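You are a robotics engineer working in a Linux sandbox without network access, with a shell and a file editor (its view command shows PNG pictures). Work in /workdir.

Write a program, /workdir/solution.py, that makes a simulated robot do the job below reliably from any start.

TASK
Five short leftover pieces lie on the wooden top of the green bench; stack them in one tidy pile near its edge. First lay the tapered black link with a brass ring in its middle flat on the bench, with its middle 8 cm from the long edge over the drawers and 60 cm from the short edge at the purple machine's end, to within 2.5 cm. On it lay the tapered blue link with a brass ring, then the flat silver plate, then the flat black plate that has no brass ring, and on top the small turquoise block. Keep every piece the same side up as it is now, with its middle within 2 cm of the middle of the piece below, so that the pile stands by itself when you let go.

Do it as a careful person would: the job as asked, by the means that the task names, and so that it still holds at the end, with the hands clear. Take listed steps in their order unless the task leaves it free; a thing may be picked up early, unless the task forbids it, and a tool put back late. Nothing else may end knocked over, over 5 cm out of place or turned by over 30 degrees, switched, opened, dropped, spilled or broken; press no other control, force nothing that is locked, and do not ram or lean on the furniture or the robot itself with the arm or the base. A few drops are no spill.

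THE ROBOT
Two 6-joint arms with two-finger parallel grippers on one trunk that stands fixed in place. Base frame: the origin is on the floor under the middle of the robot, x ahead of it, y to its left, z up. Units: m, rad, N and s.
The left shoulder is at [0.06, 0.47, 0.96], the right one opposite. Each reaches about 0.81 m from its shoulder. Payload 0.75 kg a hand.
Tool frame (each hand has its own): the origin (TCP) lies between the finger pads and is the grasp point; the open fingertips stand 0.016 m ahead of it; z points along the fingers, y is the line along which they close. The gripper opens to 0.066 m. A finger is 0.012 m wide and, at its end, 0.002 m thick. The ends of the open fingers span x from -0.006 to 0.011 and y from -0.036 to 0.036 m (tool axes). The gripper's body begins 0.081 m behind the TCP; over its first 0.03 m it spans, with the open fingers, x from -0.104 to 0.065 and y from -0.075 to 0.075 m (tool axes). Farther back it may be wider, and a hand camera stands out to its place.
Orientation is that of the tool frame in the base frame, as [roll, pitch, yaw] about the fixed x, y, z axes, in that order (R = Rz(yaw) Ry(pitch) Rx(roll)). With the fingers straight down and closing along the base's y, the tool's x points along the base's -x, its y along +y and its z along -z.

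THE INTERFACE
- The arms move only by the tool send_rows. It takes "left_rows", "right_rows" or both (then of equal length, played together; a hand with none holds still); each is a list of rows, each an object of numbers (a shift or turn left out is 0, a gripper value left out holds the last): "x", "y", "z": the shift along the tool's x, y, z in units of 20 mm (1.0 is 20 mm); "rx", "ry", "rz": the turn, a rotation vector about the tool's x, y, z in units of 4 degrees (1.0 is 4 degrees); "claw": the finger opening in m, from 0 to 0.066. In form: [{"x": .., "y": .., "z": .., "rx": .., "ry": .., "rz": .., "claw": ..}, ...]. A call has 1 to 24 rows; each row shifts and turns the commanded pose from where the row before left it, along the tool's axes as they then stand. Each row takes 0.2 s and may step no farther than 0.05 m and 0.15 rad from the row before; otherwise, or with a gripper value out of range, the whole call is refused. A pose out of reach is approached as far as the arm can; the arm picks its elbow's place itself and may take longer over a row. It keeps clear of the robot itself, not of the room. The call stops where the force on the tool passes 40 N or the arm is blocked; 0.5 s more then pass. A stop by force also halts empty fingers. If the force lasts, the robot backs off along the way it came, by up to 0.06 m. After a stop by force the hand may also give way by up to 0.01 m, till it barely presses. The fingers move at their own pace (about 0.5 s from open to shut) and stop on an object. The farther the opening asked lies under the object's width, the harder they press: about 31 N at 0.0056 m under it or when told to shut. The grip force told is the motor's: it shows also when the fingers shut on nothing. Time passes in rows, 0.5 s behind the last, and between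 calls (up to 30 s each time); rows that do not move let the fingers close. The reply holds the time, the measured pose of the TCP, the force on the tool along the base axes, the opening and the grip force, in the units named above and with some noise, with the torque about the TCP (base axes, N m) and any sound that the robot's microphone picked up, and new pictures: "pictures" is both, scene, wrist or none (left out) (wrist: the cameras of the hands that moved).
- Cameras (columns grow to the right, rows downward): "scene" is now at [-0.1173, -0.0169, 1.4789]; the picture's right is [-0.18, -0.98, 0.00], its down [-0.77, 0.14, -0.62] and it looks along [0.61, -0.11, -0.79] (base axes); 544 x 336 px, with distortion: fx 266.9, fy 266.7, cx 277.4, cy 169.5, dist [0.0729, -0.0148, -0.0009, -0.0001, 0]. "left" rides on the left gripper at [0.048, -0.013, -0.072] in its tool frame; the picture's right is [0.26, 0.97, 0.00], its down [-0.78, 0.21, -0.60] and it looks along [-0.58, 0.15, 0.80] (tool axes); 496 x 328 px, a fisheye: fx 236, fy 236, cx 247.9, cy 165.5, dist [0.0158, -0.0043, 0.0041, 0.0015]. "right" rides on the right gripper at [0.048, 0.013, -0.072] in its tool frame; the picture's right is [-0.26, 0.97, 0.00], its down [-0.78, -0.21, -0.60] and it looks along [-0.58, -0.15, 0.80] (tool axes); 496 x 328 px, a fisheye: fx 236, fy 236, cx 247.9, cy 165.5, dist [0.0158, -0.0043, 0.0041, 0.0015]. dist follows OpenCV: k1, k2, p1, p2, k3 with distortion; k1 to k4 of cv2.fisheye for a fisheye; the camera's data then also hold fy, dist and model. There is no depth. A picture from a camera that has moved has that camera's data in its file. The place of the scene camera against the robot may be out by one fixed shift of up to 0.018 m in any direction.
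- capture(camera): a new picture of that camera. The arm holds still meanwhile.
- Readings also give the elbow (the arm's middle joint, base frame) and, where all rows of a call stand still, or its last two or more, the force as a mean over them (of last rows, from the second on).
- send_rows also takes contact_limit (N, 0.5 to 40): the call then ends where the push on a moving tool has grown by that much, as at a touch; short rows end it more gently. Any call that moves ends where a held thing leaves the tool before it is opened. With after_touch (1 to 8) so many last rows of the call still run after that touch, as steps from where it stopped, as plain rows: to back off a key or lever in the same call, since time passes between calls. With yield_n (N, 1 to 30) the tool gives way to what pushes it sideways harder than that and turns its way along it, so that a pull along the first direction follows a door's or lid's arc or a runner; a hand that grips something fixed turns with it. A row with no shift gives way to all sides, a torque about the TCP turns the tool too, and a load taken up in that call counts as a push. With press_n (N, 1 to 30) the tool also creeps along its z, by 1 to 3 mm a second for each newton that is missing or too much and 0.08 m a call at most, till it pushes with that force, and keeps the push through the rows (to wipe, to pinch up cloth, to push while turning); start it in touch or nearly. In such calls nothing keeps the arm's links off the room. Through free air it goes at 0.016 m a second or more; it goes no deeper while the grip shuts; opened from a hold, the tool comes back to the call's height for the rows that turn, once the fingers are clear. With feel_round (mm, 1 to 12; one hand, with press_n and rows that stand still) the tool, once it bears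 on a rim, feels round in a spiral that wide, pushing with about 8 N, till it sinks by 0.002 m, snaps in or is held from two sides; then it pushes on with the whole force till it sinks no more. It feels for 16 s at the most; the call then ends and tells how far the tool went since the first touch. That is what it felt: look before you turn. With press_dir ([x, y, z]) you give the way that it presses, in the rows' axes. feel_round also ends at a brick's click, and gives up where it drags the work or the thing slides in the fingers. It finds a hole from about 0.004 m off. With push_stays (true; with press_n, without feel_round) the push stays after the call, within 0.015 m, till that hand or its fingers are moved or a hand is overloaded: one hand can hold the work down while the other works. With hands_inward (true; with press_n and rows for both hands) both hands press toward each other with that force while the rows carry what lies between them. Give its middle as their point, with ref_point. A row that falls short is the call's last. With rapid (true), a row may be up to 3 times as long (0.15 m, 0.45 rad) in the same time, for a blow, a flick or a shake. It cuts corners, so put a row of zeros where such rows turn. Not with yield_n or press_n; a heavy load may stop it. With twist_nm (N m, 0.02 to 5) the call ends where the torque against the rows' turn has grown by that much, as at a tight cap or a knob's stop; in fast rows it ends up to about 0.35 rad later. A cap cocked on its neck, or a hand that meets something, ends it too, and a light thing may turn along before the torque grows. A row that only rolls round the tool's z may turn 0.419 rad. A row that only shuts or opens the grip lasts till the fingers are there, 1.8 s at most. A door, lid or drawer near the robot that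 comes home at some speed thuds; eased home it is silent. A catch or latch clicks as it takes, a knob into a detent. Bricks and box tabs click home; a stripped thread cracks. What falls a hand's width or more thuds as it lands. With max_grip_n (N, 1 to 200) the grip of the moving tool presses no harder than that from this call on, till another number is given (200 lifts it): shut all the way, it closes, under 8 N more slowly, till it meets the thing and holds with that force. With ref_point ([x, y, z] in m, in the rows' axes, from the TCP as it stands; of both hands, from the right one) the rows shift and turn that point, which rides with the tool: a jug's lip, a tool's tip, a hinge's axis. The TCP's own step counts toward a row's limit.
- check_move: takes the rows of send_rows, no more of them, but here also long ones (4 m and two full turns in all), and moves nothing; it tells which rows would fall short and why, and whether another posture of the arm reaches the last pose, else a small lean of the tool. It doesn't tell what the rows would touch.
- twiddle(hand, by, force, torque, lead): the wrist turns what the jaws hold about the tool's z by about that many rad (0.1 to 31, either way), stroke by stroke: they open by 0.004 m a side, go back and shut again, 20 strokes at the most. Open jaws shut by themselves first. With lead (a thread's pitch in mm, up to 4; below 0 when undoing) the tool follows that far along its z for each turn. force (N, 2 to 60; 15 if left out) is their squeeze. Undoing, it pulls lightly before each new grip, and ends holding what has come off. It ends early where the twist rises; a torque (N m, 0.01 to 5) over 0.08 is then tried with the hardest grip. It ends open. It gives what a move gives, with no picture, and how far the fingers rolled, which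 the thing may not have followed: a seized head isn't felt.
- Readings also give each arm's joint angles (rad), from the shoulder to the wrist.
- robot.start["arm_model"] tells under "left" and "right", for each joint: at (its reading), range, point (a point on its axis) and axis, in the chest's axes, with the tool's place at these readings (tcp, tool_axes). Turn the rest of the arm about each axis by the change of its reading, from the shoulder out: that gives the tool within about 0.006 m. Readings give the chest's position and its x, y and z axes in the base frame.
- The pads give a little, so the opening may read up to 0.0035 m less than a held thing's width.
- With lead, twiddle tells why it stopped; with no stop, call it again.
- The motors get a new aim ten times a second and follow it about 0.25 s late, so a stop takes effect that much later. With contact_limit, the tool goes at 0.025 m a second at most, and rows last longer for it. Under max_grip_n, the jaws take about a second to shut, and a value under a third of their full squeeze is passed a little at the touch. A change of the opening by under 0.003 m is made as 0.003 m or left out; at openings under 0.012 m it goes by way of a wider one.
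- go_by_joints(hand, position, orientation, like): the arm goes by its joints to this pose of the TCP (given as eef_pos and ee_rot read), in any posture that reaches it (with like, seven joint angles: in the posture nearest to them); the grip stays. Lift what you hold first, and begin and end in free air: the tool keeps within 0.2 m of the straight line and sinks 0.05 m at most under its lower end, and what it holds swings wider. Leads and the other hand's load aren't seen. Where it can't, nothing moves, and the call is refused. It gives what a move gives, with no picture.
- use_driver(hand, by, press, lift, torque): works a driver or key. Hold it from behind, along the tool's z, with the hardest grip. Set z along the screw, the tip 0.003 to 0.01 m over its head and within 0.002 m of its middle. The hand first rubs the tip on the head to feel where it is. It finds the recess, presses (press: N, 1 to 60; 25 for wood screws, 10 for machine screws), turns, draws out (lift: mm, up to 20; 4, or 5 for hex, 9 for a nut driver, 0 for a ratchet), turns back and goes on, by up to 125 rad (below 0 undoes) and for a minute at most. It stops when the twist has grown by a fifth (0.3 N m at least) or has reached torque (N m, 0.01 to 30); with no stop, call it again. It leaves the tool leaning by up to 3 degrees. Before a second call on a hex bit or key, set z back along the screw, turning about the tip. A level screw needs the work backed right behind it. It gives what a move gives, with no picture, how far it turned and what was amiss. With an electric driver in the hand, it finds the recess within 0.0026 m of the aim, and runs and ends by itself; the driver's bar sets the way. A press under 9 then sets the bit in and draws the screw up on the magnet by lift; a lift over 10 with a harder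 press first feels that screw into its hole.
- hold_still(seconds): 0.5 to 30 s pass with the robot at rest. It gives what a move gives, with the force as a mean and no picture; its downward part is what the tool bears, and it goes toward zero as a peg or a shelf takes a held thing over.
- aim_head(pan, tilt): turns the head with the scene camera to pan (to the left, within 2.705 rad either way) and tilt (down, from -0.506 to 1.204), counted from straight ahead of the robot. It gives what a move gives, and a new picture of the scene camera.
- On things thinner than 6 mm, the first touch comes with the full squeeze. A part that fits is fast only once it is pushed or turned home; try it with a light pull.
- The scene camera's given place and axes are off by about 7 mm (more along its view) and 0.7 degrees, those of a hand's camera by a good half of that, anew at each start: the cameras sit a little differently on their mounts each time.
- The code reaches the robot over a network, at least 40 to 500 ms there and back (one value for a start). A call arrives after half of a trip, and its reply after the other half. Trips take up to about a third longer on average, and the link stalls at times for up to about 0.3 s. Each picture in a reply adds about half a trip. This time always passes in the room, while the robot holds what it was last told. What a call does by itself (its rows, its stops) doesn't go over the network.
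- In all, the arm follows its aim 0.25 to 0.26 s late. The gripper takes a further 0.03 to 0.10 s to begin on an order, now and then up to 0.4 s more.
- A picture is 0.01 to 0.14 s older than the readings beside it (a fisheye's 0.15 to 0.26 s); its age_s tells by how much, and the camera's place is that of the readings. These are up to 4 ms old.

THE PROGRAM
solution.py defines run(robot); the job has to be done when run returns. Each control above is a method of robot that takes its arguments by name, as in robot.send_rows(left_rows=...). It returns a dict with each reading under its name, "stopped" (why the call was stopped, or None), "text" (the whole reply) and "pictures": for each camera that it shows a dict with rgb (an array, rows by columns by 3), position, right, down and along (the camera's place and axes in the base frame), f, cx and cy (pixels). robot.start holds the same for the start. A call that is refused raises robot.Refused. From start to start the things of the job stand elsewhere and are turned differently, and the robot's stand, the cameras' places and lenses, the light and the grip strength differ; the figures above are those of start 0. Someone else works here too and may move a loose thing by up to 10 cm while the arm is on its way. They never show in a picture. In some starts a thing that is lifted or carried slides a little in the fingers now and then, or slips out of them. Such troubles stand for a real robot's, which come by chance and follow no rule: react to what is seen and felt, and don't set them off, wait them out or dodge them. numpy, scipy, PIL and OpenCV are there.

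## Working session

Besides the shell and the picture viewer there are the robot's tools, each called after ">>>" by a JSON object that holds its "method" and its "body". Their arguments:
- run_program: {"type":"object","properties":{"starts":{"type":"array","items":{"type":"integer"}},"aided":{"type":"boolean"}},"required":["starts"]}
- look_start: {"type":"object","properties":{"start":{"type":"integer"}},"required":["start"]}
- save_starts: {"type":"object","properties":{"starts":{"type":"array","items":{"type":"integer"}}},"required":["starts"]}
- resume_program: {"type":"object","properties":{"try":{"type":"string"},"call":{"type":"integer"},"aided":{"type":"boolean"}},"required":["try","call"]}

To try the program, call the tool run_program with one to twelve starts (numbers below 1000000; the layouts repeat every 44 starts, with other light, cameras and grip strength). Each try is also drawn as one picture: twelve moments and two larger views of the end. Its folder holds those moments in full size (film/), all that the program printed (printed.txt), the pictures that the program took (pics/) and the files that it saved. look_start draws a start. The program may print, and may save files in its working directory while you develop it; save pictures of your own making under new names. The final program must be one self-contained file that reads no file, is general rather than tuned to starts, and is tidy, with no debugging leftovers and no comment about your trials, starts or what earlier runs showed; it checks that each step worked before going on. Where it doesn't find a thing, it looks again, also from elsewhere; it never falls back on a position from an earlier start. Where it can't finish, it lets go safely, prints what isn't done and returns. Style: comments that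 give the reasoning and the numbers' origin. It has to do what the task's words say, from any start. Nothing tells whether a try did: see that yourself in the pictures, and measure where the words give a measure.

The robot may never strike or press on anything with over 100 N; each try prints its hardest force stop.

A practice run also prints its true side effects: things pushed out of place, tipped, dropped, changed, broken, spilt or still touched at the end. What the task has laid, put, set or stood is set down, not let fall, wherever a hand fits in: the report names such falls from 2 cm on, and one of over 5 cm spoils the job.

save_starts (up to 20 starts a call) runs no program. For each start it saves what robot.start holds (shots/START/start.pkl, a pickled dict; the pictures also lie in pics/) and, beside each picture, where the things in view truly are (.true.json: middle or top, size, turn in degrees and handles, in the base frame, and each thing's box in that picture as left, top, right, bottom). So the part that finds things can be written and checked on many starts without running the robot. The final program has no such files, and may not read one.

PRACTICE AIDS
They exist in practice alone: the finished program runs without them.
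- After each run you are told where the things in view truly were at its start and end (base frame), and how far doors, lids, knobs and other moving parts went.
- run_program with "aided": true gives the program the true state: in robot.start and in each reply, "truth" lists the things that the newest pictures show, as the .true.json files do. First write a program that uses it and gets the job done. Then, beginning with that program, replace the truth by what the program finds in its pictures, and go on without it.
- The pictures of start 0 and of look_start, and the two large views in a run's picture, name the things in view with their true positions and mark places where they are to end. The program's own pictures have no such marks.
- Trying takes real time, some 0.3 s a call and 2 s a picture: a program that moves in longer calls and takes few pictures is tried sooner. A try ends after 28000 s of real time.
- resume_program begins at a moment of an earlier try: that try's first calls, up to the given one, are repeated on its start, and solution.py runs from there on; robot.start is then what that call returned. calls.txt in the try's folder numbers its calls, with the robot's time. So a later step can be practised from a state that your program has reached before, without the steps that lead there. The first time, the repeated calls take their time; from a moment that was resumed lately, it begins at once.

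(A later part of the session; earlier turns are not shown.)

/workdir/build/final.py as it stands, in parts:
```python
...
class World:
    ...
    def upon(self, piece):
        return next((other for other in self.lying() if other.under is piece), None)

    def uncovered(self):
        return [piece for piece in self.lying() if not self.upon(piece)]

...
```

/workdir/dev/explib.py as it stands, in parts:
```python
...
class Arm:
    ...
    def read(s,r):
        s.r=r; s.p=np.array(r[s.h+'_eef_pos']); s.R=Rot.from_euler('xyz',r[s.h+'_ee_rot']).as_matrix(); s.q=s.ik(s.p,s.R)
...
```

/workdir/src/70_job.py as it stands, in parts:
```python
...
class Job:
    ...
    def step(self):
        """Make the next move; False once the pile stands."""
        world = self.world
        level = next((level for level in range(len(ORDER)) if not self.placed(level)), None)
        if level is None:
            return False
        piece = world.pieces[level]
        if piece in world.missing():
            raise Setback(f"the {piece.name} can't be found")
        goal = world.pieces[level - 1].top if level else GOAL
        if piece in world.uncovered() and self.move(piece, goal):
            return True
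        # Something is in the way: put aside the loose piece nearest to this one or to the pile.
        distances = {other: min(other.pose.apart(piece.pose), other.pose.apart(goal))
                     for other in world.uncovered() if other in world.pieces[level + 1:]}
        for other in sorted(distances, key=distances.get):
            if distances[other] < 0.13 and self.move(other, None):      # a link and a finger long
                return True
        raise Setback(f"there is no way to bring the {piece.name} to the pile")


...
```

>>> {"method": "resume_program", "body": {"try": "031_start694", "call": 303, "aided": true}}

```text
start 694: the program ran to its end; ended at 633 s after 2 calls; force stops 0; side effects: hose block is still touched; picture: runs/033_start694/film.png
truly, at the start (base frame, m): rocker link middle [0.375, -0.04, 0.908], turned 90.0 degrees; wheel bench middle [0.644, 0.2, 0.45], turned -90.0 degrees; rocker link middle [0.358, 0.176, 0.908], turned 90.0 degrees; brake adapter middle [0.488, -0.359, 0.905], turned 90.0 degrees; brake adapter middle [0.536, 0.327, 0.905], turned -180.0 degrees; hose block middle [0.605, -0.077, 0.91], turned 90.0 degrees; spoke clamp jaw middle [0.522, -0.38, 0.965], slid to 0.0 (shut 0.0, open 0.034); spoke clamp lever middle [0.59, -0.38, 1.002], turned to 0.0 degrees (shut 0.0, open 60.0)
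truly, at the end (base frame, m): rocker link middle [0.386, 0.003, 0.908], turned 91.0 degrees; wheel bench middle [0.644, 0.2, 0.45], turned -90.0 degrees; rocker link middle [0.388, -0.001, 0.924], turned 90.0 degrees; brake adapter middle [0.39, 0.001, 0.937], turned 90.0 degrees; brake adapter middle [0.394, 0.0, 0.947], turned 89.0 degrees; hose block middle [0.396, 0.0, 0.962], turned 89.0 degrees; red spoke key middle [0.4, 0.7, 0.904], turned -70.0 degrees; rotor feeler middle [0.714, 0.075, 0.995], slid to 0.0 (shut 0.0, open 0.02); wheel bench upper right drawer middle [0.541, -0.164, 0.714], slid to 0.0 (shut 0.0, open 0.38); gauge needle middle [0.722, 0.095, 1.07], turned to 135.0 degrees (shut 0.0, open 270.0); rim feeler middle [0.588, 0.78, 1.09], slid to 0.0 (shut 0.0, open 0.02); spoke tension meter middle [0.487, 0.5, 0.91], turned -90.0 degrees; rag middle [0.73, -0.197, 0.903], its own corners [[0.799, -0.267, 0.906], [0.801, -0.129, 0.905], [0.662, -0.126, 0.903], [0.66, -0.265, 0.904]], 100% lying open; rotor on the gauge middle [0.797, 0.017, 1.05], turned to 0.0 degrees (shut 0.0, open 360.0); spoke clamp lever middle [0.59, -0.38, 1.002], turned to 0.0 degrees (shut 0.0, open 60.0)
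truly, parts that move: spoke clamp jaw slides from 0 (shut) to 34 (open) mm: 0 at the start, 0 to 0 on the way, 0 at the end; spoke clamp lever turns from 0 (shut) to 60 (open) degrees: 0 at the start, 0 to 0 on the way, 0 at the end; rotor feeler slides from 0 (shut) to 20 (open) mm: 0 at the start, 0 to 0 on the way, 0 at the end; gauge needle turns from 0 (shut) to 270 (open) degrees: 135 at the start, 135 to 135 on the way, 135 at the end; wheel bench upper right drawer slides from 0 (shut) to 380 (open) mm: 0 at the start, 0 to 0 on the way, 0 at the end; rim feeler slides from 0 (shut) to 20 (open) mm: 0 at the start, 0 to 0 on the way, 0 at the end; rotor on the gauge turns from 0 (shut) to 360 (open) degrees: 0 at the start, 0 to 0 on the way, 0 at the end
{'right_eef_pos': [0.3938, 0.0045, 0.9773], 'right_ee_rot': [3.138, 0.435, -1.599], 'right_opening': 0.0291, 'right_contact_force': [1.9, 2.1, 9.5]}
{'name': 'rocker link', 'centre': [0.386, 0.003, 0.908], 'size': [0.1, 0.036, 0.016], 'yaw': 91.0, 'tilt': 0, 'foot_top_z': [0.9, 0.916]}
{'name': 'rocker link', 'centre': [0.388, -0.001, 0.924], 'size': [0.1, 0.036, 0.016], 'yaw': 90.0, 'tilt': 1, 'foot_top_z': [0.916, 0.932]}
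{'name': 'brake adapter', 'centre': [0.39, 0.001, 0.937], 'size': [0.08, 0.04, 0.01], 'yaw': 90.0, 'tilt': 1, 'foot_top_z': [0.932, 0.943]}
{'name': 'brake adapter', 'centre': [0.394, 0.0, 0.947], 'size': [0.08, 0.04, 0.01], 'yaw': 89.0, 'tilt': 1, 'foot_top_z': [0.942, 0.953]}
{'name': 'hose block', 'centre': [0.396, 0.0, 0.962], 'size': [0.078, 0.03, 0.02], 'yaw': 89.0, 'tilt': 1, 'foot_top_z': [0.952, 0.973]}
```

>>> {"method": "resume_program", "body": {"try": "031_start694", "call": 304, "aided": true}}

```text
start 694: the program ran to its end; ended at 634 s after 2 calls; force stops 0; side effects: hose block is still touched; picture: runs/034_start694/film.png
truly, at the start (base frame, m): rocker link middle [0.375, -0.04, 0.908], turned 90.0 degrees; wheel bench middle [0.644, 0.2, 0.45], turned -90.0 degrees; rocker link middle [0.358, 0.176, 0.908], turned 90.0 degrees; brake adapter middle [0.488, -0.359, 0.905], turned 90.0 degrees; brake adapter middle [0.536, 0.327, 0.905], turned -180.0 degrees; hose block middle [0.605, -0.077, 0.91], turned 90.0 degrees; spoke clamp jaw middle [0.522, -0.38, 0.965], slid to 0.0 (shut 0.0, open 0.034); spoke clamp lever middle [0.59, -0.38, 1.002], turned to 0.0 degrees (shut 0.0, open 60.0)
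truly, at the end (base frame, m): rocker link middle [0.386, 0.003, 0.908], turned 91.0 degrees; wheel bench middle [0.644, 0.2, 0.45], turned -90.0 degrees; rocker link middle [0.388, -0.001, 0.924], turned 90.0 degrees; brake adapter middle [0.39, 0.002, 0.937], turned 90.0 degrees; brake adapter middle [0.394, 0.0, 0.947], turned 89.0 degrees; hose block middle [0.396, 0.001, 0.962], turned 89.0 degrees; red spoke key middle [0.4, 0.7, 0.904], turned -70.0 degrees; rotor feeler middle [0.714, 0.075, 0.995], slid to 0.0 (shut 0.0, open 0.02); wheel bench upper right drawer middle [0.541, -0.164, 0.714], slid to 0.0 (shut 0.0, open 0.38); gauge needle middle [0.722, 0.095, 1.07], turned to 135.0 degrees (shut 0.0, open 270.0); rim feeler middle [0.588, 0.78, 1.09], slid to 0.0 (shut 0.0, open 0.02); spoke tension meter middle [0.487, 0.5, 0.91], turned -90.0 degrees; rag middle [0.73, -0.197, 0.903], its own corners [[0.799, -0.267, 0.906], [0.801, -0.129, 0.905], [0.662, -0.126, 0.903], [0.66, -0.265, 0.904]], 100% lying open; rotor on the gauge middle [0.797, 0.017, 1.05], turned to 0.0 degrees (shut 0.0, open 360.0); spoke clamp lever middle [0.59, -0.38, 1.002], turned to 0.0 degrees (shut 0.0, open 60.0)
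truly, parts that move: spoke clamp jaw slides from 0 (shut) to 34 (open) mm: 0 at the start, 0 to 0 on the way, 0 at the end; spoke clamp lever turns from 0 (shut) to 60 (open) degrees: 0 at the start, 0 to 0 on the way, 0 at the end; rotor feeler slides from 0 (shut) to 20 (open) mm: 0 at the start, 0 to 0 on the way, 0 at the end; gauge needle turns from 0 (shut) to 270 (open) degrees: 135 at the start, 135 to 135 on the way, 135 at the end; wheel bench upper right drawer slides from 0 (shut) to 380 (open) mm: 0 at the start, 0 to 0 on the way, 0 at the end; rim feeler slides from 0 (shut) to 20 (open) mm: 0 at the start, 0 to 0 on the way, 0 at the end; rotor on the gauge turns from 0 (shut) to 360 (open) degrees: 0 at the start, 0 to 0 on the way, 0 at the end
{'right_eef_pos': [0.3945, 0.0053, 0.9767], 'right_ee_rot': [3.14, 0.44, -1.599], 'right_opening': 0.0291, 'right_contact_force': [9.3, 9.9, 17.2]}
{'name': 'rocker link', 'centre': [0.386, 0.003, 0.908], 'size': [0.1, 0.036, 0.016], 'yaw': 91.0, 'tilt': 1, 'foot_top_z': [0.9, 0.916]}
{'name': 'rocker link', 'centre': [0.388, -0.001, 0.924], 'size': [0.1, 0.036, 0.016], 'yaw': 90.0, 'tilt': 1, 'foot_top_z': [0.916, 0.932]}
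{'name': 'brake adapter', 'centre': [0.39, 0.002, 0.937], 'size': [0.08, 0.04, 0.01], 'yaw': 90.0, 'tilt': 1, 'foot_top_z': [0.932, 0.942]}
{'name': 'brake adapter', 'centre': [0.394, 0.0, 0.947], 'size': [0.08, 0.04, 0.01], 'yaw': 89.0, 'tilt': 1, 'foot_top_z': [0.942, 0.952]}
{'name': 'hose block', 'centre': [0.396, 0.001, 0.962], 'size': [0.078, 0.03, 0.02], 'yaw': 89.0, 'tilt': 1, 'foot_top_z': [0.952, 0.972]}
```

>>> {"method": "resume_program", "body": {"try": "031_start694", "call": 305, "aided": true}}

```text
start 694: the program ran to its end; ended at 635 s after 2 calls; force stops 0; side effects: brake adapter on the floor; hose block is still touched; picture: runs/035_start694/film.png
truly, at the start (base frame, m): rocker link middle [0.375, -0.04, 0.908], turned 90.0 degrees; wheel bench middle [0.644, 0.2, 0.45], turned -90.0 degrees; rocker link middle [0.358, 0.176, 0.908], turned 90.0 degrees; brake adapter middle [0.488, -0.359, 0.905], turned 90.0 degrees; brake adapter middle [0.536, 0.327, 0.905], turned -180.0 degrees; hose block middle [0.605, -0.077, 0.91], turned 90.0 degrees; spoke clamp jaw middle [0.522, -0.38, 0.965], slid to 0.0 (shut 0.0, open 0.034); spoke clamp lever middle [0.59, -0.38, 1.002], turned to 0.0 degrees (shut 0.0, open 60.0)
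truly, at the end (base frame, m): rocker link middle [0.386, 0.003, 0.908], turned 91.0 degrees; wheel bench middle [0.644, 0.2, 0.45], turned -90.0 degrees; rocker link middle [0.381, -0.001, 0.924], turned 89.0 degrees; brake adapter middle [0.372, 0.002, 0.937], turned 87.0 degrees; brake adapter middle [0.372, 0.001, 0.947], turned 83.0 degrees; hose block middle [0.398, 0.0, 0.963], turned 89.0 degrees; red spoke key middle [0.4, 0.7, 0.904], turned -70.0 degrees; rotor feeler middle [0.714, 0.075, 0.995], slid to 0.0 (shut 0.0, open 0.02); wheel bench upper right drawer middle [0.541, -0.164, 0.714], slid to 0.0 (shut 0.0, open 0.38); gauge needle middle [0.722, 0.095, 1.07], turned to 135.0 degrees (shut 0.0, open 270.0); rim feeler middle [0.588, 0.78, 1.09], slid to 0.0 (shut 0.0, open 0.02); spoke tension meter middle [0.487, 0.5, 0.91], turned -90.0 degrees; rag middle [0.73, -0.197, 0.903], its own corners [[0.799, -0.267, 0.906], [0.801, -0.129, 0.905], [0.662, -0.126, 0.903], [0.66, -0.265, 0.904]], 100% lying open; rotor on the gauge middle [0.797, 0.017, 1.05], turned to 0.0 degrees (shut 0.0, open 360.0); spoke clamp lever middle [0.59, -0.38, 1.002], turned to 0.0 degrees (shut 0.0, open 60.0)
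truly, parts that move: spoke clamp jaw slides from 0 (shut) to 34 (open) mm: 0 at the start, 0 to 0 on the way, 0 at the end; spoke clamp lever turns from 0 (shut) to 60 (open) degrees: 0 at the start, 0 to 0 on the way, 0 at the end; rotor feeler slides from 0 (shut) to 20 (open) mm: 0 at the start, 0 to 0 on the way, 0 at the end; gauge needle turns from 0 (shut) to 270 (open) degrees: 135 at the start, 135 to 135 on the way, 135 at the end; wheel bench upper right drawer slides from 0 (shut) to 380 (open) mm: 0 at the start, 0 to 0 on the way, 0 at the end; rim feeler slides from 0 (shut) to 20 (open) mm: 0 at the start, 0 to 0 on the way, 0 at the end; rotor on the gauge turns from 0 (shut) to 360 (open) degrees: 0 at the start, 0 to 0 on the way, 0 at the end
{'right_eef_pos': [0.3944, 0.0053, 0.9768], 'right_ee_rot': [-3.14, 0.442, -1.597], 'right_opening': 0.0291, 'right_contact_force': [-13.2, -15.1, -0.5]}
{'name': 'rocker link', 'centre': [0.386, 0.003, 0.908], 'size': [0.1, 0.036, 0.016], 'yaw': 91.0, 'tilt': 1, 'foot_top_z': [0.9, 0.916]}
{'name': 'rocker link', 'centre': [0.388, -0.001, 0.924], 'size': [0.1, 0.036, 0.016], 'yaw': 90.0, 'tilt': 1, 'foot_top_z': [0.916, 0.932]}
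{'name': 'brake adapter', 'centre': [0.39, 0.002, 0.937], 'size': [0.08, 0.04, 0.01], 'yaw': 90.0, 'tilt': 1, 'foot_top_z': [0.932, 0.942]}
{'name': 'brake adapter', 'centre': [0.394, 0.0, 0.947], 'size': [0.08, 0.04, 0.01], 'yaw': 90.0, 'tilt': 1, 'foot_top_z': [0.942, 0.952]}
{'name': 'hose block', 'centre': [0.396, 0.001, 0.962], 'size': [0.078, 0.03, 0.02], 'yaw': 89.0, 'tilt': 1, 'foot_top_z': [0.952, 0.972]}
```

```bash
cd /workdir && cat > solution.py <<'EOF'
import numpy as np
def run(robot):
    s = robot.start
    print(s["t"], [k for k in s])
    for i in range(8):
        r = robot.capture(camera="scene")
        print(r["t"], r.get("right_eef_pos"), r.get("right_contact_force"), r.get("right_opening"), r.get("sound"))
        print("   ", [(t["centre"], t["yaw"], t["tilt"]) for t in r.get("truth", []) if t["name"] in ("rocker link", "brake adapter", "hose block")])
    print(r["text"])
EOF
```

```text
(no output)
```

>>> {"method": "resume_program", "body": {"try": "031_start694", "call": 305, "aided": true}}

```text
start 694: the program crashed; ended at 635 s after 1 calls; force stops 0; side effects: brake adapter on the floor; hose block is still touched; picture: runs/036_start694/film.png
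truly, at the start (base frame, m): rocker link middle [0.375, -0.04, 0.908], turned 90.0 degrees; wheel bench middle [0.644, 0.2, 0.45], turned -90.0 degrees; rocker link middle [0.358, 0.176, 0.908], turned 90.0 degrees; brake adapter middle [0.488, -0.359, 0.905], turned 90.0 degrees; brake adapter middle [0.536, 0.327, 0.905], turned -180.0 degrees; hose block middle [0.605, -0.077, 0.91], turned 90.0 degrees; spoke clamp jaw middle [0.522, -0.38, 0.965], slid to 0.0 (shut 0.0, open 0.034); spoke clamp lever middle [0.59, -0.38, 1.002], turned to 0.0 degrees (shut 0.0, open 60.0)
truly, at the end (base frame, m): rocker link middle [0.386, 0.003, 0.908], turned 91.0 degrees; wheel bench middle [0.644, 0.2, 0.45], turned -90.0 degrees; rocker link middle [0.388, -0.001, 0.924], turned 90.0 degrees; brake adapter middle [0.39, 0.002, 0.937], turned 90.0 degrees; brake adapter middle [0.394, 0.0, 0.947], turned 90.0 degrees; hose block middle [0.396, 0.001, 0.962], turned 89.0 degrees; red spoke key middle [0.4, 0.7, 0.904], turned -70.0 degrees; rotor feeler middle [0.714, 0.075, 0.995], slid to 0.0 (shut 0.0, open 0.02); wheel bench upper right drawer middle [0.541, -0.164, 0.714], slid to 0.0 (shut 0.0, open 0.38); gauge needle middle [0.722, 0.095, 1.07], turned to 135.0 degrees (shut 0.0, open 270.0); rim feeler middle [0.588, 0.78, 1.09], slid to 0.0 (shut 0.0, open 0.02); spoke tension meter middle [0.487, 0.5, 0.91], turned -90.0 degrees; rag middle [0.73, -0.197, 0.903], its own corners [[0.799, -0.267, 0.906], [0.801, -0.129, 0.905], [0.662, -0.126, 0.903], [0.66, -0.265, 0.904]], 100% lying open; rotor on the gauge middle [0.797, 0.017, 1.05], turned to 0.0 degrees (shut 0.0, open 360.0); spoke clamp lever middle [0.59, -0.38, 1.002], turned to 0.0 degrees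 (shut 0.0, open 60.0)
truly, parts that move: spoke clamp jaw slides from 0 (shut) to 34 (open) mm: 0 at the start, 0 to 0 on the way, 0 at the end; spoke clamp lever turns from 0 (shut) to 60 (open) degrees: 0 at the start, 0 to 0 on the way, 0 at the end; rotor feeler slides from 0 (shut) to 20 (open) mm: 0 at the start, 0 to 0 on the way, 0 at the end; gauge needle turns from 0 (shut) to 270 (open) degrees: 135 at the start, 135 to 135 on the way, 135 at the end; wheel bench upper right drawer slides from 0 (shut) to 380 (open) mm: 0 at the start, 0 to 0 on the way, 0 at the end; rim feeler slides from 0 (shut) to 20 (open) mm: 0 at the start, 0 to 0 on the way, 0 at the end; rotor on the gauge turns from 0 (shut) to 360 (open) degrees: 0 at the start, 0 to 0 on the way, 0 at the end
634.5 ['stopped', 'text', 't', 'left_eef_pos', 'left_ee_rot', 'left_contact_force', 'left_torque', 'left_opening', 'left_gripper_force', 'left_joint angles', 'left_elbow', 'right_eef_pos', 'right_ee_rot', 'right_contact_force', 'right_torque', 'right_opening', 'right_gripper_force', 'right_joint angles', 'right_elbow', "right joints allow a turn about the tool's z of", 'chest position', 'chest axes', 'head pan, tilt', 'truth', 'pictures', 'arm_model']
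Traceback (most recent call last):
  File "solution.py", line 7, in run
    print(r["t"], r.get("right_eef_pos"), r.get("right_contact_force"), r.get("right_opening"), r.get("sound"))
          ~^^^^^
KeyError: 't'
```

```bash
cd /workdir && cat > solution.py <<'EOF'
import numpy as np
def run(robot):
    s = robot.start
    for i in range(6):
        r = robot.capture(camera="scene" if i % 2 == 0 else "right")
        print(r["text"][:60].replace("\n", " "))
        print("   ", [(t["centre"], t["yaw"], t["tilt"]) for t in r.get("truth", []) if t["name"] in ("rocker link", "brake adapter", "hose block")])
    r = robot.hold_still(seconds=0.5)
    print([l for l in r["text"].split("\n") if "right" in l or "sound" in l or "heard" in l])
EOF
```

```text
(no output)
```

>>> {"method": "resume_program", "body": {"try": "031_start694", "call": 305, "aided": true}}

```text
start 694: the program ran to its end; ended at 637 s after 7 calls; force stops 0; side effects: brake adapter on the floor; hose block is still touched; picture: runs/037_start694/film.png
truly, at the start (base frame, m): rocker link middle [0.375, -0.04, 0.908], turned 90.0 degrees; wheel bench middle [0.644, 0.2, 0.45], turned -90.0 degrees; rocker link middle [0.358, 0.176, 0.908], turned 90.0 degrees; brake adapter middle [0.488, -0.359, 0.905], turned 90.0 degrees; brake adapter middle [0.536, 0.327, 0.905], turned -180.0 degrees; hose block middle [0.605, -0.077, 0.91], turned 90.0 degrees; spoke clamp jaw middle [0.522, -0.38, 0.965], slid to 0.0 (shut 0.0, open 0.034); spoke clamp lever middle [0.59, -0.38, 1.002], turned to 0.0 degrees (shut 0.0, open 60.0)
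truly, at the end (base frame, m): rocker link middle [0.386, 0.003, 0.908], turned 91.0 degrees; wheel bench middle [0.644, 0.2, 0.45], turned -90.0 degrees; rocker link middle [0.38, -0.002, 0.924], turned 84.0 degrees; brake adapter middle [0.343, 0.007, 0.905], turned 74.0 degrees; hose block middle [0.398, 0.0, 0.959], turned 89.0 degrees; red spoke key middle [0.4, 0.7, 0.904], turned -70.0 degrees; rotor feeler middle [0.714, 0.075, 0.995], slid to 0.0 (shut 0.0, open 0.02); wheel bench upper right drawer middle [0.541, -0.164, 0.714], slid to 0.0 (shut 0.0, open 0.38); gauge needle middle [0.722, 0.095, 1.07], turned to 135.0 degrees (shut 0.0, open 270.0); rim feeler middle [0.588, 0.78, 1.09], slid to 0.0 (shut 0.0, open 0.02); spoke tension meter middle [0.487, 0.5, 0.91], turned -90.0 degrees; rag middle [0.73, -0.197, 0.903], its own corners [[0.799, -0.267, 0.906], [0.801, -0.129, 0.905], [0.662, -0.126, 0.903], [0.66, -0.265, 0.904]], 100% lying open; rotor on the gauge middle [0.797, 0.017, 1.05], turned to 0.0 degrees (shut 0.0, open 360.0); spoke clamp lever middle [0.59, -0.38, 1.002], turned to 0.0 degrees (shut 0.0, open 60.0)
truly, parts that move: spoke clamp jaw slides from 0 (shut) to 34 (open) mm: 0 at the start, 0 to 0 on the way, 0 at the end; spoke clamp lever turns from 0 (shut) to 60 (open) degrees: 0 at the start, 0 to 0 on the way, 0 at the end; rotor feeler slides from 0 (shut) to 20 (open) mm: 0 at the start, 0 to 0 on the way, 0 at the end; gauge needle turns from 0 (shut) to 270 (open) degrees: 135 at the start, 135 to 135 on the way, 135 at the end; wheel bench upper right drawer slides from 0 (shut) to 380 (open) mm: 0 at the start, 0 to 0 on the way, 0 at the end; rim feeler slides from 0 (shut) to 20 (open) mm: 0 at the start, 0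 to 0 on the way, 0 at the end; rotor on the gauge turns from 0 (shut) to 360 (open) degrees: 0 at the start, 0 to 0 on the way, 0 at the end
taken
    [([0.386, 0.003, 0.908], 91.0, 1), ([0.388, -0.001, 0.924], 90.0, 1), ([0.39, 0.002, 0.937], 90.0, 1), ([0.394, 0.0, 0.947], 90.0, 1), ([0.396, 0.001, 0.962], 89.0, 1)]
taken
    [([0.386, 0.003, 0.908], 91.0, 1), ([0.388, -0.001, 0.924], 90.0, 1), ([0.39, 0.002, 0.937], 90.0, 1), ([0.394, 0.0, 0.947], 90.0, 1), ([0.396, 0.001, 0.962], 89.0, 1)]
taken
    [([0.386, 0.003, 0.908], 91.0, 0), ([0.379, -0.001, 0.924], 87.0, 0), ([0.345, 0.004, 0.933], 67.0, 13), ([0.342, 0.003, 0.943], 64.0, 13), ([0.398, 0.0, 0.961], 89.0, 1)]
taken
    [([0.386, 0.003, 0.908], 91.0, 0), ([0.38, -0.002, 0.924], 84.0, 0), ([0.343, 0.007, 0.905], 74.0, 1), ([0.24, 0.025, 0.8], 56.0, 123), ([0.398, 0.0, 0.959], 89.0, 1)]
taken
    [([0.386, 0.003, 0.908], 91.0, 0), ([0.38, -0.002, 0.924], 84.0, 0), ([0.343, 0.007, 0.905], 74.0, 0), ([0.155, 0.045, 0.11], 146.0, 126), ([0.398, 0.0, 0.959], 89.0, 1)]
taken
    [([0.386, 0.003, 0.908], 91.0, 0), ([0.38, -0.002, 0.924], 84.0, 0), ([0.343, 0.007, 0.905], 74.0, 0), ([0.398, 0.0, 0.959], 89.0, 1)]
['right_eef_pos: [0.3961, 0.0044, 0.9728]', 'right_ee_rot: [-3.14, 0.433, -1.595]', 'right_contact_force: [-8.3, -8.0, -0.8]', 'right_mean force: [-7.14, -8.91, -0.89]', 'right_torque: [0.31, -0.16, -0.08]', 'right_opening: 0.0291', 'right_gripper_force: 23.2', 'right_joint angles: [0.864, 0.583, 0.0, 1.066, 0.29, 1.162, -0.752]', 'right_elbow: [0.199, -0.307, 1.1781]']
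```

```bash
cd /workdir && cat > solution.py <<'EOF'
import numpy as np
def run(robot):
    for i in range(12):
        h = robot.hold_still(seconds=5)
        r = robot.capture(camera="scene")
        print(h["t"], h["right_eef_pos"], h["right_mean force"], [(t["centre"], t["yaw"], t["tilt"]) for t in r.get("truth", []) if t["name"] in ("brake adapter", "hose block")])
EOF
```

```text
(no output)
```

>>> {"method": "resume_program", "body": {"try": "031_start694", "call": 304, "aided": true}}

```text
start 694: the program ran to its end; ended at 705 s after 24 calls; force stops 0; side effects: hose block is still touched; picture: runs/038_start694/film.png
truly, at the start (base frame, m): rocker link middle [0.375, -0.04, 0.908], turned 90.0 degrees; wheel bench middle [0.644, 0.2, 0.45], turned -90.0 degrees; rocker link middle [0.358, 0.176, 0.908], turned 90.0 degrees; brake adapter middle [0.488, -0.359, 0.905], turned 90.0 degrees; brake adapter middle [0.536, 0.327, 0.905], turned -180.0 degrees; hose block middle [0.605, -0.077, 0.91], turned 90.0 degrees; spoke clamp jaw middle [0.522, -0.38, 0.965], slid to 0.0 (shut 0.0, open 0.034); spoke clamp lever middle [0.59, -0.38, 1.002], turned to 0.0 degrees (shut 0.0, open 60.0)
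truly, at the end (base frame, m): rocker link middle [0.386, 0.003, 0.908], turned 91.0 degrees; wheel bench middle [0.644, 0.2, 0.45], turned -90.0 degrees; rocker link middle [0.388, -0.001, 0.924], turned 90.0 degrees; brake adapter middle [0.39, 0.002, 0.937], turned 90.0 degrees; brake adapter middle [0.395, 0.0, 0.947], turned 90.0 degrees; hose block middle [0.396, 0.001, 0.962], turned 89.0 degrees; red spoke key middle [0.4, 0.7, 0.904], turned -70.0 degrees; rotor feeler middle [0.714, 0.075, 0.995], slid to 0.0 (shut 0.0, open 0.02); wheel bench upper right drawer middle [0.541, -0.164, 0.714], slid to 0.0 (shut 0.0, open 0.38); gauge needle middle [0.722, 0.095, 1.07], turned to 135.0 degrees (shut 0.0, open 270.0); rim feeler middle [0.588, 0.78, 1.09], slid to 0.0 (shut 0.0, open 0.02); spoke tension meter middle [0.487, 0.5, 0.91], turned -90.0 degrees; rag middle [0.73, -0.197, 0.903], its own corners [[0.799, -0.267, 0.906], [0.801, -0.129, 0.905], [0.662, -0.126, 0.903], [0.66, -0.265, 0.904]], 100% lying open; rotor on the gauge middle [0.797, 0.017, 1.05], turned to 0.0 degrees (shut 0.0, open 360.0); spoke clamp lever middle [0.59, -0.38, 1.002], turned to 0.0 degrees (shut 0.0, open 60.0)
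truly, parts that move: spoke clamp jaw slides from 0 (shut) to 34 (open) mm: 0 at the start, 0 to 0 on the way, 0 at the end; spoke clamp lever turns from 0 (shut) to 60 (open) degrees: 0 at the start, 0 to 0 on the way, 0 at the end; rotor feeler slides from 0 (shut) to 20 (open) mm: 0 at the start, 0 to 0 on the way, 0 at the end; gauge needle turns from 0 (shut) to 270 (open) degrees: 135 at the start, 135 to 135 on the way, 135 at the end; wheel bench upper right drawer slides from 0 (shut) to 380 (open) mm: 0 at the start, 0 to 0 on the way, 0 at the end; rim feeler slides from 0 (shut) to 20 (open) mm: 0 at the start, 0 to 0 on the way, 0 at the end; rotor on the gauge turns from 0 (shut) to 360 (open) degrees: 0 at the start, 0 to 0 on the way, 0 at the end
639.2 [0.3945, 0.0057, 0.9767] [7.75, 8.82, 13.96] [([0.39, 0.002, 0.937], 90.0, 1), ([0.395, 0.001, 0.947], 90.0, 1), ([0.396, 0.001, 0.962], 89.0, 1)]
645.2 [0.3945, 0.0056, 0.9767] [4.93, 5.74, 11.65] [([0.39, 0.002, 0.937], 90.0, 1), ([0.395, 0.001, 0.947], 90.0, 1), ([0.396, 0.001, 0.962], 89.0, 1)]
651.1 [0.3945, 0.0055, 0.9767] [3.07, 3.73, 10.36] [([0.39, 0.002, 0.937], 90.0, 1), ([0.395, 0.0, 0.947], 90.0, 1), ([0.396, 0.001, 0.962], 89.0, 1)]
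657.1 [0.3945, 0.0055, 0.9767] [1.91, 2.35, 9.62] [([0.39, 0.002, 0.937], 90.0, 1), ([0.395, 0.0, 0.947], 90.0, 1), ([0.396, 0.001, 0.962], 89.0, 1)]
663.0 [0.3945, 0.0054, 0.9767] [1.23, 1.47, 9.16] [([0.39, 0.002, 0.937], 90.0, 0), ([0.395, 0.0, 0.947], 90.0, 1), ([0.396, 0.001, 0.962], 89.0, 1)]
668.9 [0.3944, 0.0054, 0.9767] [0.7, 1.0, 8.89] [([0.39, 0.002, 0.937], 90.0, 0), ([0.395, 0.0, 0.947], 90.0, 1), ([0.396, 0.001, 0.962], 89.0, 1)]
674.9 [0.3944, 0.0054, 0.9767] [0.51, 0.6, 8.67] [([0.39, 0.002, 0.937], 90.0, 0), ([0.395, 0.0, 0.947], 90.0, 1), ([0.396, 0.001, 0.962], 89.0, 1)]
680.8 [0.3944, 0.0054, 0.9766] [0.32, 0.16, 8.36] [([0.39, 0.002, 0.937], 90.0, 0), ([0.395, 0.0, 0.947], 90.0, 0), ([0.396, 0.001, 0.962], 89.0, 0)]
686.8 [0.3944, 0.0054, 0.9766] [-0.05, 0.14, 8.3] [([0.39, 0.002, 0.937], 90.0, 0), ([0.395, 0.0, 0.947], 90.0, 0), ([0.396, 0.001, 0.962], 89.0, 0)]
692.7 [0.3945, 0.0054, 0.9766] [-0.08, -0.14, 8.26] [([0.39, 0.002, 0.937], 90.0, 0), ([0.395, 0.0, 0.947], 90.0, 0), ([0.396, 0.001, 0.962], 89.0, 0)]
698.6 [0.3945, 0.0054, 0.9766] [-0.01, -0.17, 8.16] [([0.39, 0.002, 0.937], 90.0, 0), ([0.395, 0.0, 0.947], 90.0, 0), ([0.396, 0.001, 0.962], 89.0, 0)]
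704.6 [0.3945, 0.0054, 0.9766] [-0.13, -0.2, 8.02] [([0.39, 0.002, 0.937], 90.0, 0), ([0.395, 0.0, 0.947], 90.0, 0), ([0.396, 0.001, 0.962], 89.0, 0)]
```

```bash
cd /workdir && cat > solution.py <<'EOF'
import numpy as np
from scipy.spatial.transform import Rotation
def run(robot):
    R = Rotation.from_euler("xyz", robot.start["right_ee_rot"]).as_matrix()
    def up(mm):
        v = R.T @ np.array([0, 0, mm / 20])
        return robot.send_rows(right_rows=[dict(x=v[0], y=v[1], z=v[2])])
    for i in range(14):
        a = up(10)
        robot.hold_still(seconds=2)
        b = up(-10)
        r = robot.capture(camera="scene")
        print(a["right_eef_pos"], a["right_contact_force"], b["right_contact_force"], [(t["centre"][0], t["tilt"]) for t in r.get("truth", []) if t["name"] in ("rocker link", "brake adapter", "hose block")])
EOF
```

```text
(no output)
```

>>> {"method": "resume_program", "body": {"try": "031_start694", "call": 304, "aided": true}}

```text
start 694: the program ran to its end; ended at 700 s after 56 calls; force stops 0; side effects: hose block is still touched; picture: runs/039_start694/film.png
truly, at the start (base frame, m): rocker link middle [0.375, -0.04, 0.908], turned 90.0 degrees; wheel bench middle [0.644, 0.2, 0.45], turned -90.0 degrees; rocker link middle [0.358, 0.176, 0.908], turned 90.0 degrees; brake adapter middle [0.488, -0.359, 0.905], turned 90.0 degrees; brake adapter middle [0.536, 0.327, 0.905], turned -180.0 degrees; hose block middle [0.605, -0.077, 0.91], turned 90.0 degrees; spoke clamp jaw middle [0.522, -0.38, 0.965], slid to 0.0 (shut 0.0, open 0.034); spoke clamp lever middle [0.59, -0.38, 1.002], turned to 0.0 degrees (shut 0.0, open 60.0)
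truly, at the end (base frame, m): rocker link middle [0.386, 0.004, 0.908], turned 91.0 degrees; wheel bench middle [0.644, 0.2, 0.45], turned -90.0 degrees; rocker link middle [0.39, 0.002, 0.924], turned 90.0 degrees; brake adapter middle [0.393, 0.007, 0.937], turned 89.0 degrees; brake adapter middle [0.399, 0.007, 0.947], turned 89.0 degrees; hose block middle [0.397, 0.0, 0.962], turned 89.0 degrees; red spoke key middle [0.4, 0.7, 0.904], turned -70.0 degrees; rotor feeler middle [0.714, 0.075, 0.995], slid to 0.0 (shut 0.0, open 0.02); wheel bench upper right drawer middle [0.541, -0.164, 0.714], slid to 0.0 (shut 0.0, open 0.38); gauge needle middle [0.722, 0.095, 1.07], turned to 135.0 degrees (shut 0.0, open 270.0); rim feeler middle [0.588, 0.78, 1.09], slid to 0.0 (shut 0.0, open 0.02); spoke tension meter middle [0.487, 0.5, 0.91], turned -90.0 degrees; rag middle [0.73, -0.197, 0.903], its own corners [[0.799, -0.267, 0.906], [0.801, -0.129, 0.905], [0.662, -0.126, 0.903], [0.66, -0.265, 0.904]], 100% lying open; rotor on the gauge middle [0.797, 0.017, 1.05], turned to 0.0 degrees (shut 0.0, open 360.0); spoke clamp lever middle [0.59, -0.38, 1.002], turned to 0.0 degrees (shut 0.0, open 60.0)
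truly, parts that move: spoke clamp jaw slides from 0 (shut) to 34 (open) mm: 0 at the start, 0 to 0 on the way, 0 at the end; spoke clamp lever turns from 0 (shut) to 60 (open) degrees: 0 at the start, 0 to 0 on the way, 0 at the end; rotor feeler slides from 0 (shut) to 20 (open) mm: 0 at the start, 0 to 0 on the way, 0 at the end; gauge needle turns from 0 (shut) to 270 (open) degrees: 135 at the start, 135 to 135 on the way, 135 at the end; wheel bench upper right drawer slides from 0 (shut) to 380 (open) mm: 0 at the start, 0 to 0 on the way, 0 at the end; rim feeler slides from 0 (shut) to 20 (open) mm: 0 at the start, 0 to 0 on the way, 0 at the end; rotor on the gauge turns from 0 (shut) to 360 (open) degrees: 0 at the start, 0 to 0 on the way, 0 at the end
[0.393, 0.0032, 0.9774] [-13.1, -14.0, -3.1] [9.9, 10.3, 16.5] [(0.386, 1), (0.388, 1), (0.39, 1), (0.395, 1), (0.396, 1)]
[0.3935, 0.0032, 0.9771] [-14.0, -16.2, -4.4] [9.5, 8.8, 16.0] [(0.386, 1), (0.389, 1), (0.391, 1), (0.395, 1), (0.397, 1)]
[0.3937, 0.0028, 0.9771] [-14.0, -15.1, -5.6] [10.0, 9.1, 17.2] [(0.386, 1), (0.389, 1), (0.391, 1), (0.395, 1), (0.397, 1)]
[0.3941, 0.0031, 0.9772] [-13.8, -15.6, -3.8] [9.8, 10.0, 15.2] [(0.386, 1), (0.389, 1), (0.391, 1), (0.396, 1), (0.397, 1)]
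[0.3937, 0.003, 0.9771] [-14.2, -16.9, -4.0] [10.8, 10.0, 17.2] [(0.386, 1), (0.389, 1), (0.391, 1), (0.396, 1), (0.397, 1)]
[0.3938, 0.0028, 0.9774] [-13.6, -16.5, -5.0] [9.0, 9.5, 17.0] [(0.386, 1), (0.389, 1), (0.391, 1), (0.396, 1), (0.397, 1)]
[0.3938, 0.003, 0.9772] [-13.7, -16.8, -5.3] [9.5, 9.3, 16.4] [(0.386, 1), (0.389, 1), (0.392, 1), (0.396, 1), (0.397, 1)]
[0.394, 0.0035, 0.9769] [-13.5, -16.2, -3.6] [9.5, 10.3, 16.8] [(0.386, 0), (0.389, 0), (0.392, 1), (0.397, 1), (0.397, 1)]
[0.3935, 0.0027, 0.9772] [-12.5, -14.7, -4.4] [8.7, 9.6, 17.2] [(0.386, 0), (0.389, 0), (0.392, 1), (0.397, 1), (0.396, 1)]
[0.3932, 0.0026, 0.977] [-13.6, -16.3, -2.8] [9.0, 9.9, 16.1] [(0.386, 0), (0.39, 0), (0.392, 1), (0.397, 1), (0.396, 1)]
[0.3935, 0.0031, 0.977] [-13.6, -16.3, -4.5] [9.1, 9.6, 16.2] [(0.386, 1), (0.39, 1), (0.393, 1), (0.398, 1), (0.397, 1)]
[0.3938, 0.003, 0.9771] [-14.4, -17.0, -3.9] [9.1, 10.2, 16.7] [(0.386, 0), (0.39, 0), (0.393, 1), (0.398, 1), (0.397, 1)]
[0.3933, 0.0027, 0.9769] [-14.0, -15.2, -4.6] [9.1, 9.5, 16.1] [(0.386, 0), (0.39, 0), (0.393, 1), (0.398, 1), (0.396, 1)]
[0.3939, 0.0035, 0.9772] [-10.3, -12.0, -3.5] [9.7, 9.3, 16.6] [(0.386, 0), (0.39, 0), (0.393, 1), (0.399, 1), (0.397, 1)]
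```

```bash
cd /workdir && export PYTHONPATH=$PYTHONPATH:dev && cat dev/ed.py && python - <<'EOF'
p='/workdir/src/70_job.py'; s=open(p).read()
old="""                     for other in world.uncovered() if other in world.pieces[level + 1:]}
"""
new="""                     for other in world.pieces[level + 1:] if other.sure and not world.upon(other)}
"""
assert s.count(old)==1
open(p,'w').write(s.replace(old,new))
EOF
./build.sh && awk 'length>100' solution.py | wc -l && python dev/unused.py; tail -48 solution.py | head -28
```

```text
def sub(f,a,b):
    f='/workdir/src/'+f if '/' not in f else f
    s=open(f).read(); assert s.count(a)==1,(f,s.count(a),a); open(f,'w').write(s.replace(a,b))
def cut(f,a,z,b):
    """replace from the start of a up to the start of z"""
    f='/workdir/src/'+f if '/' not in f else f
    s=open(f).read(); assert s.count(a)==1,(f,s.count(a),a); i=s.index(a); j=s.index(z,i+1) if z else len(s); open(f,'w').write(s[:i]+b+s[j:])
0
never read: ['_', 'run']

    def placed(self, level):
        """Whether the piece for this level of the pile lies there, with its middle and its ends."""
        piece, under = self.world.pieces[level], self.world.pieces[level - 1] if level else None
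        if piece in self.world.missing() or piece.under is not under:
            return False
        place = under.pose if under else GOAL
        off = max(piece.pose.apart(place), 40 * MM * abs(wrap(piece.pose.yaw - place.yaw, np.pi)))
        # About half the task's tolerance leaves room for the cameras' errors.  A covered piece has
        # passed that test, and is known only by way of the top one, up to 1 cm off.
        return off < (22 if self.world.upon(piece) else 12) * MM

    def step(self):
        """Make the next move; False once the pile stands."""
        world = self.world
        level = next((level for level in range(len(ORDER)) if not self.placed(level)), None)
        if level is None:
            return False
        piece = world.pieces[level]
        if piece in world.missing():
            raise Setback(f"the {piece.name} can't be found")
        goal = world.pieces[level - 1].top if level else GOAL
        if piece in world.uncovered() and self.move(piece, goal):
            return True
        # Something is in the way: put aside the loose piece nearest to this one or to the pile.
        distances = {other: min(other.pose.apart(piece.pose), other.pose.apart(goal))
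                     for other in world.pieces[level + 1:] if other.sure and not world.upon(other)}
        for other in sorted(distances, key=distances.get):
```

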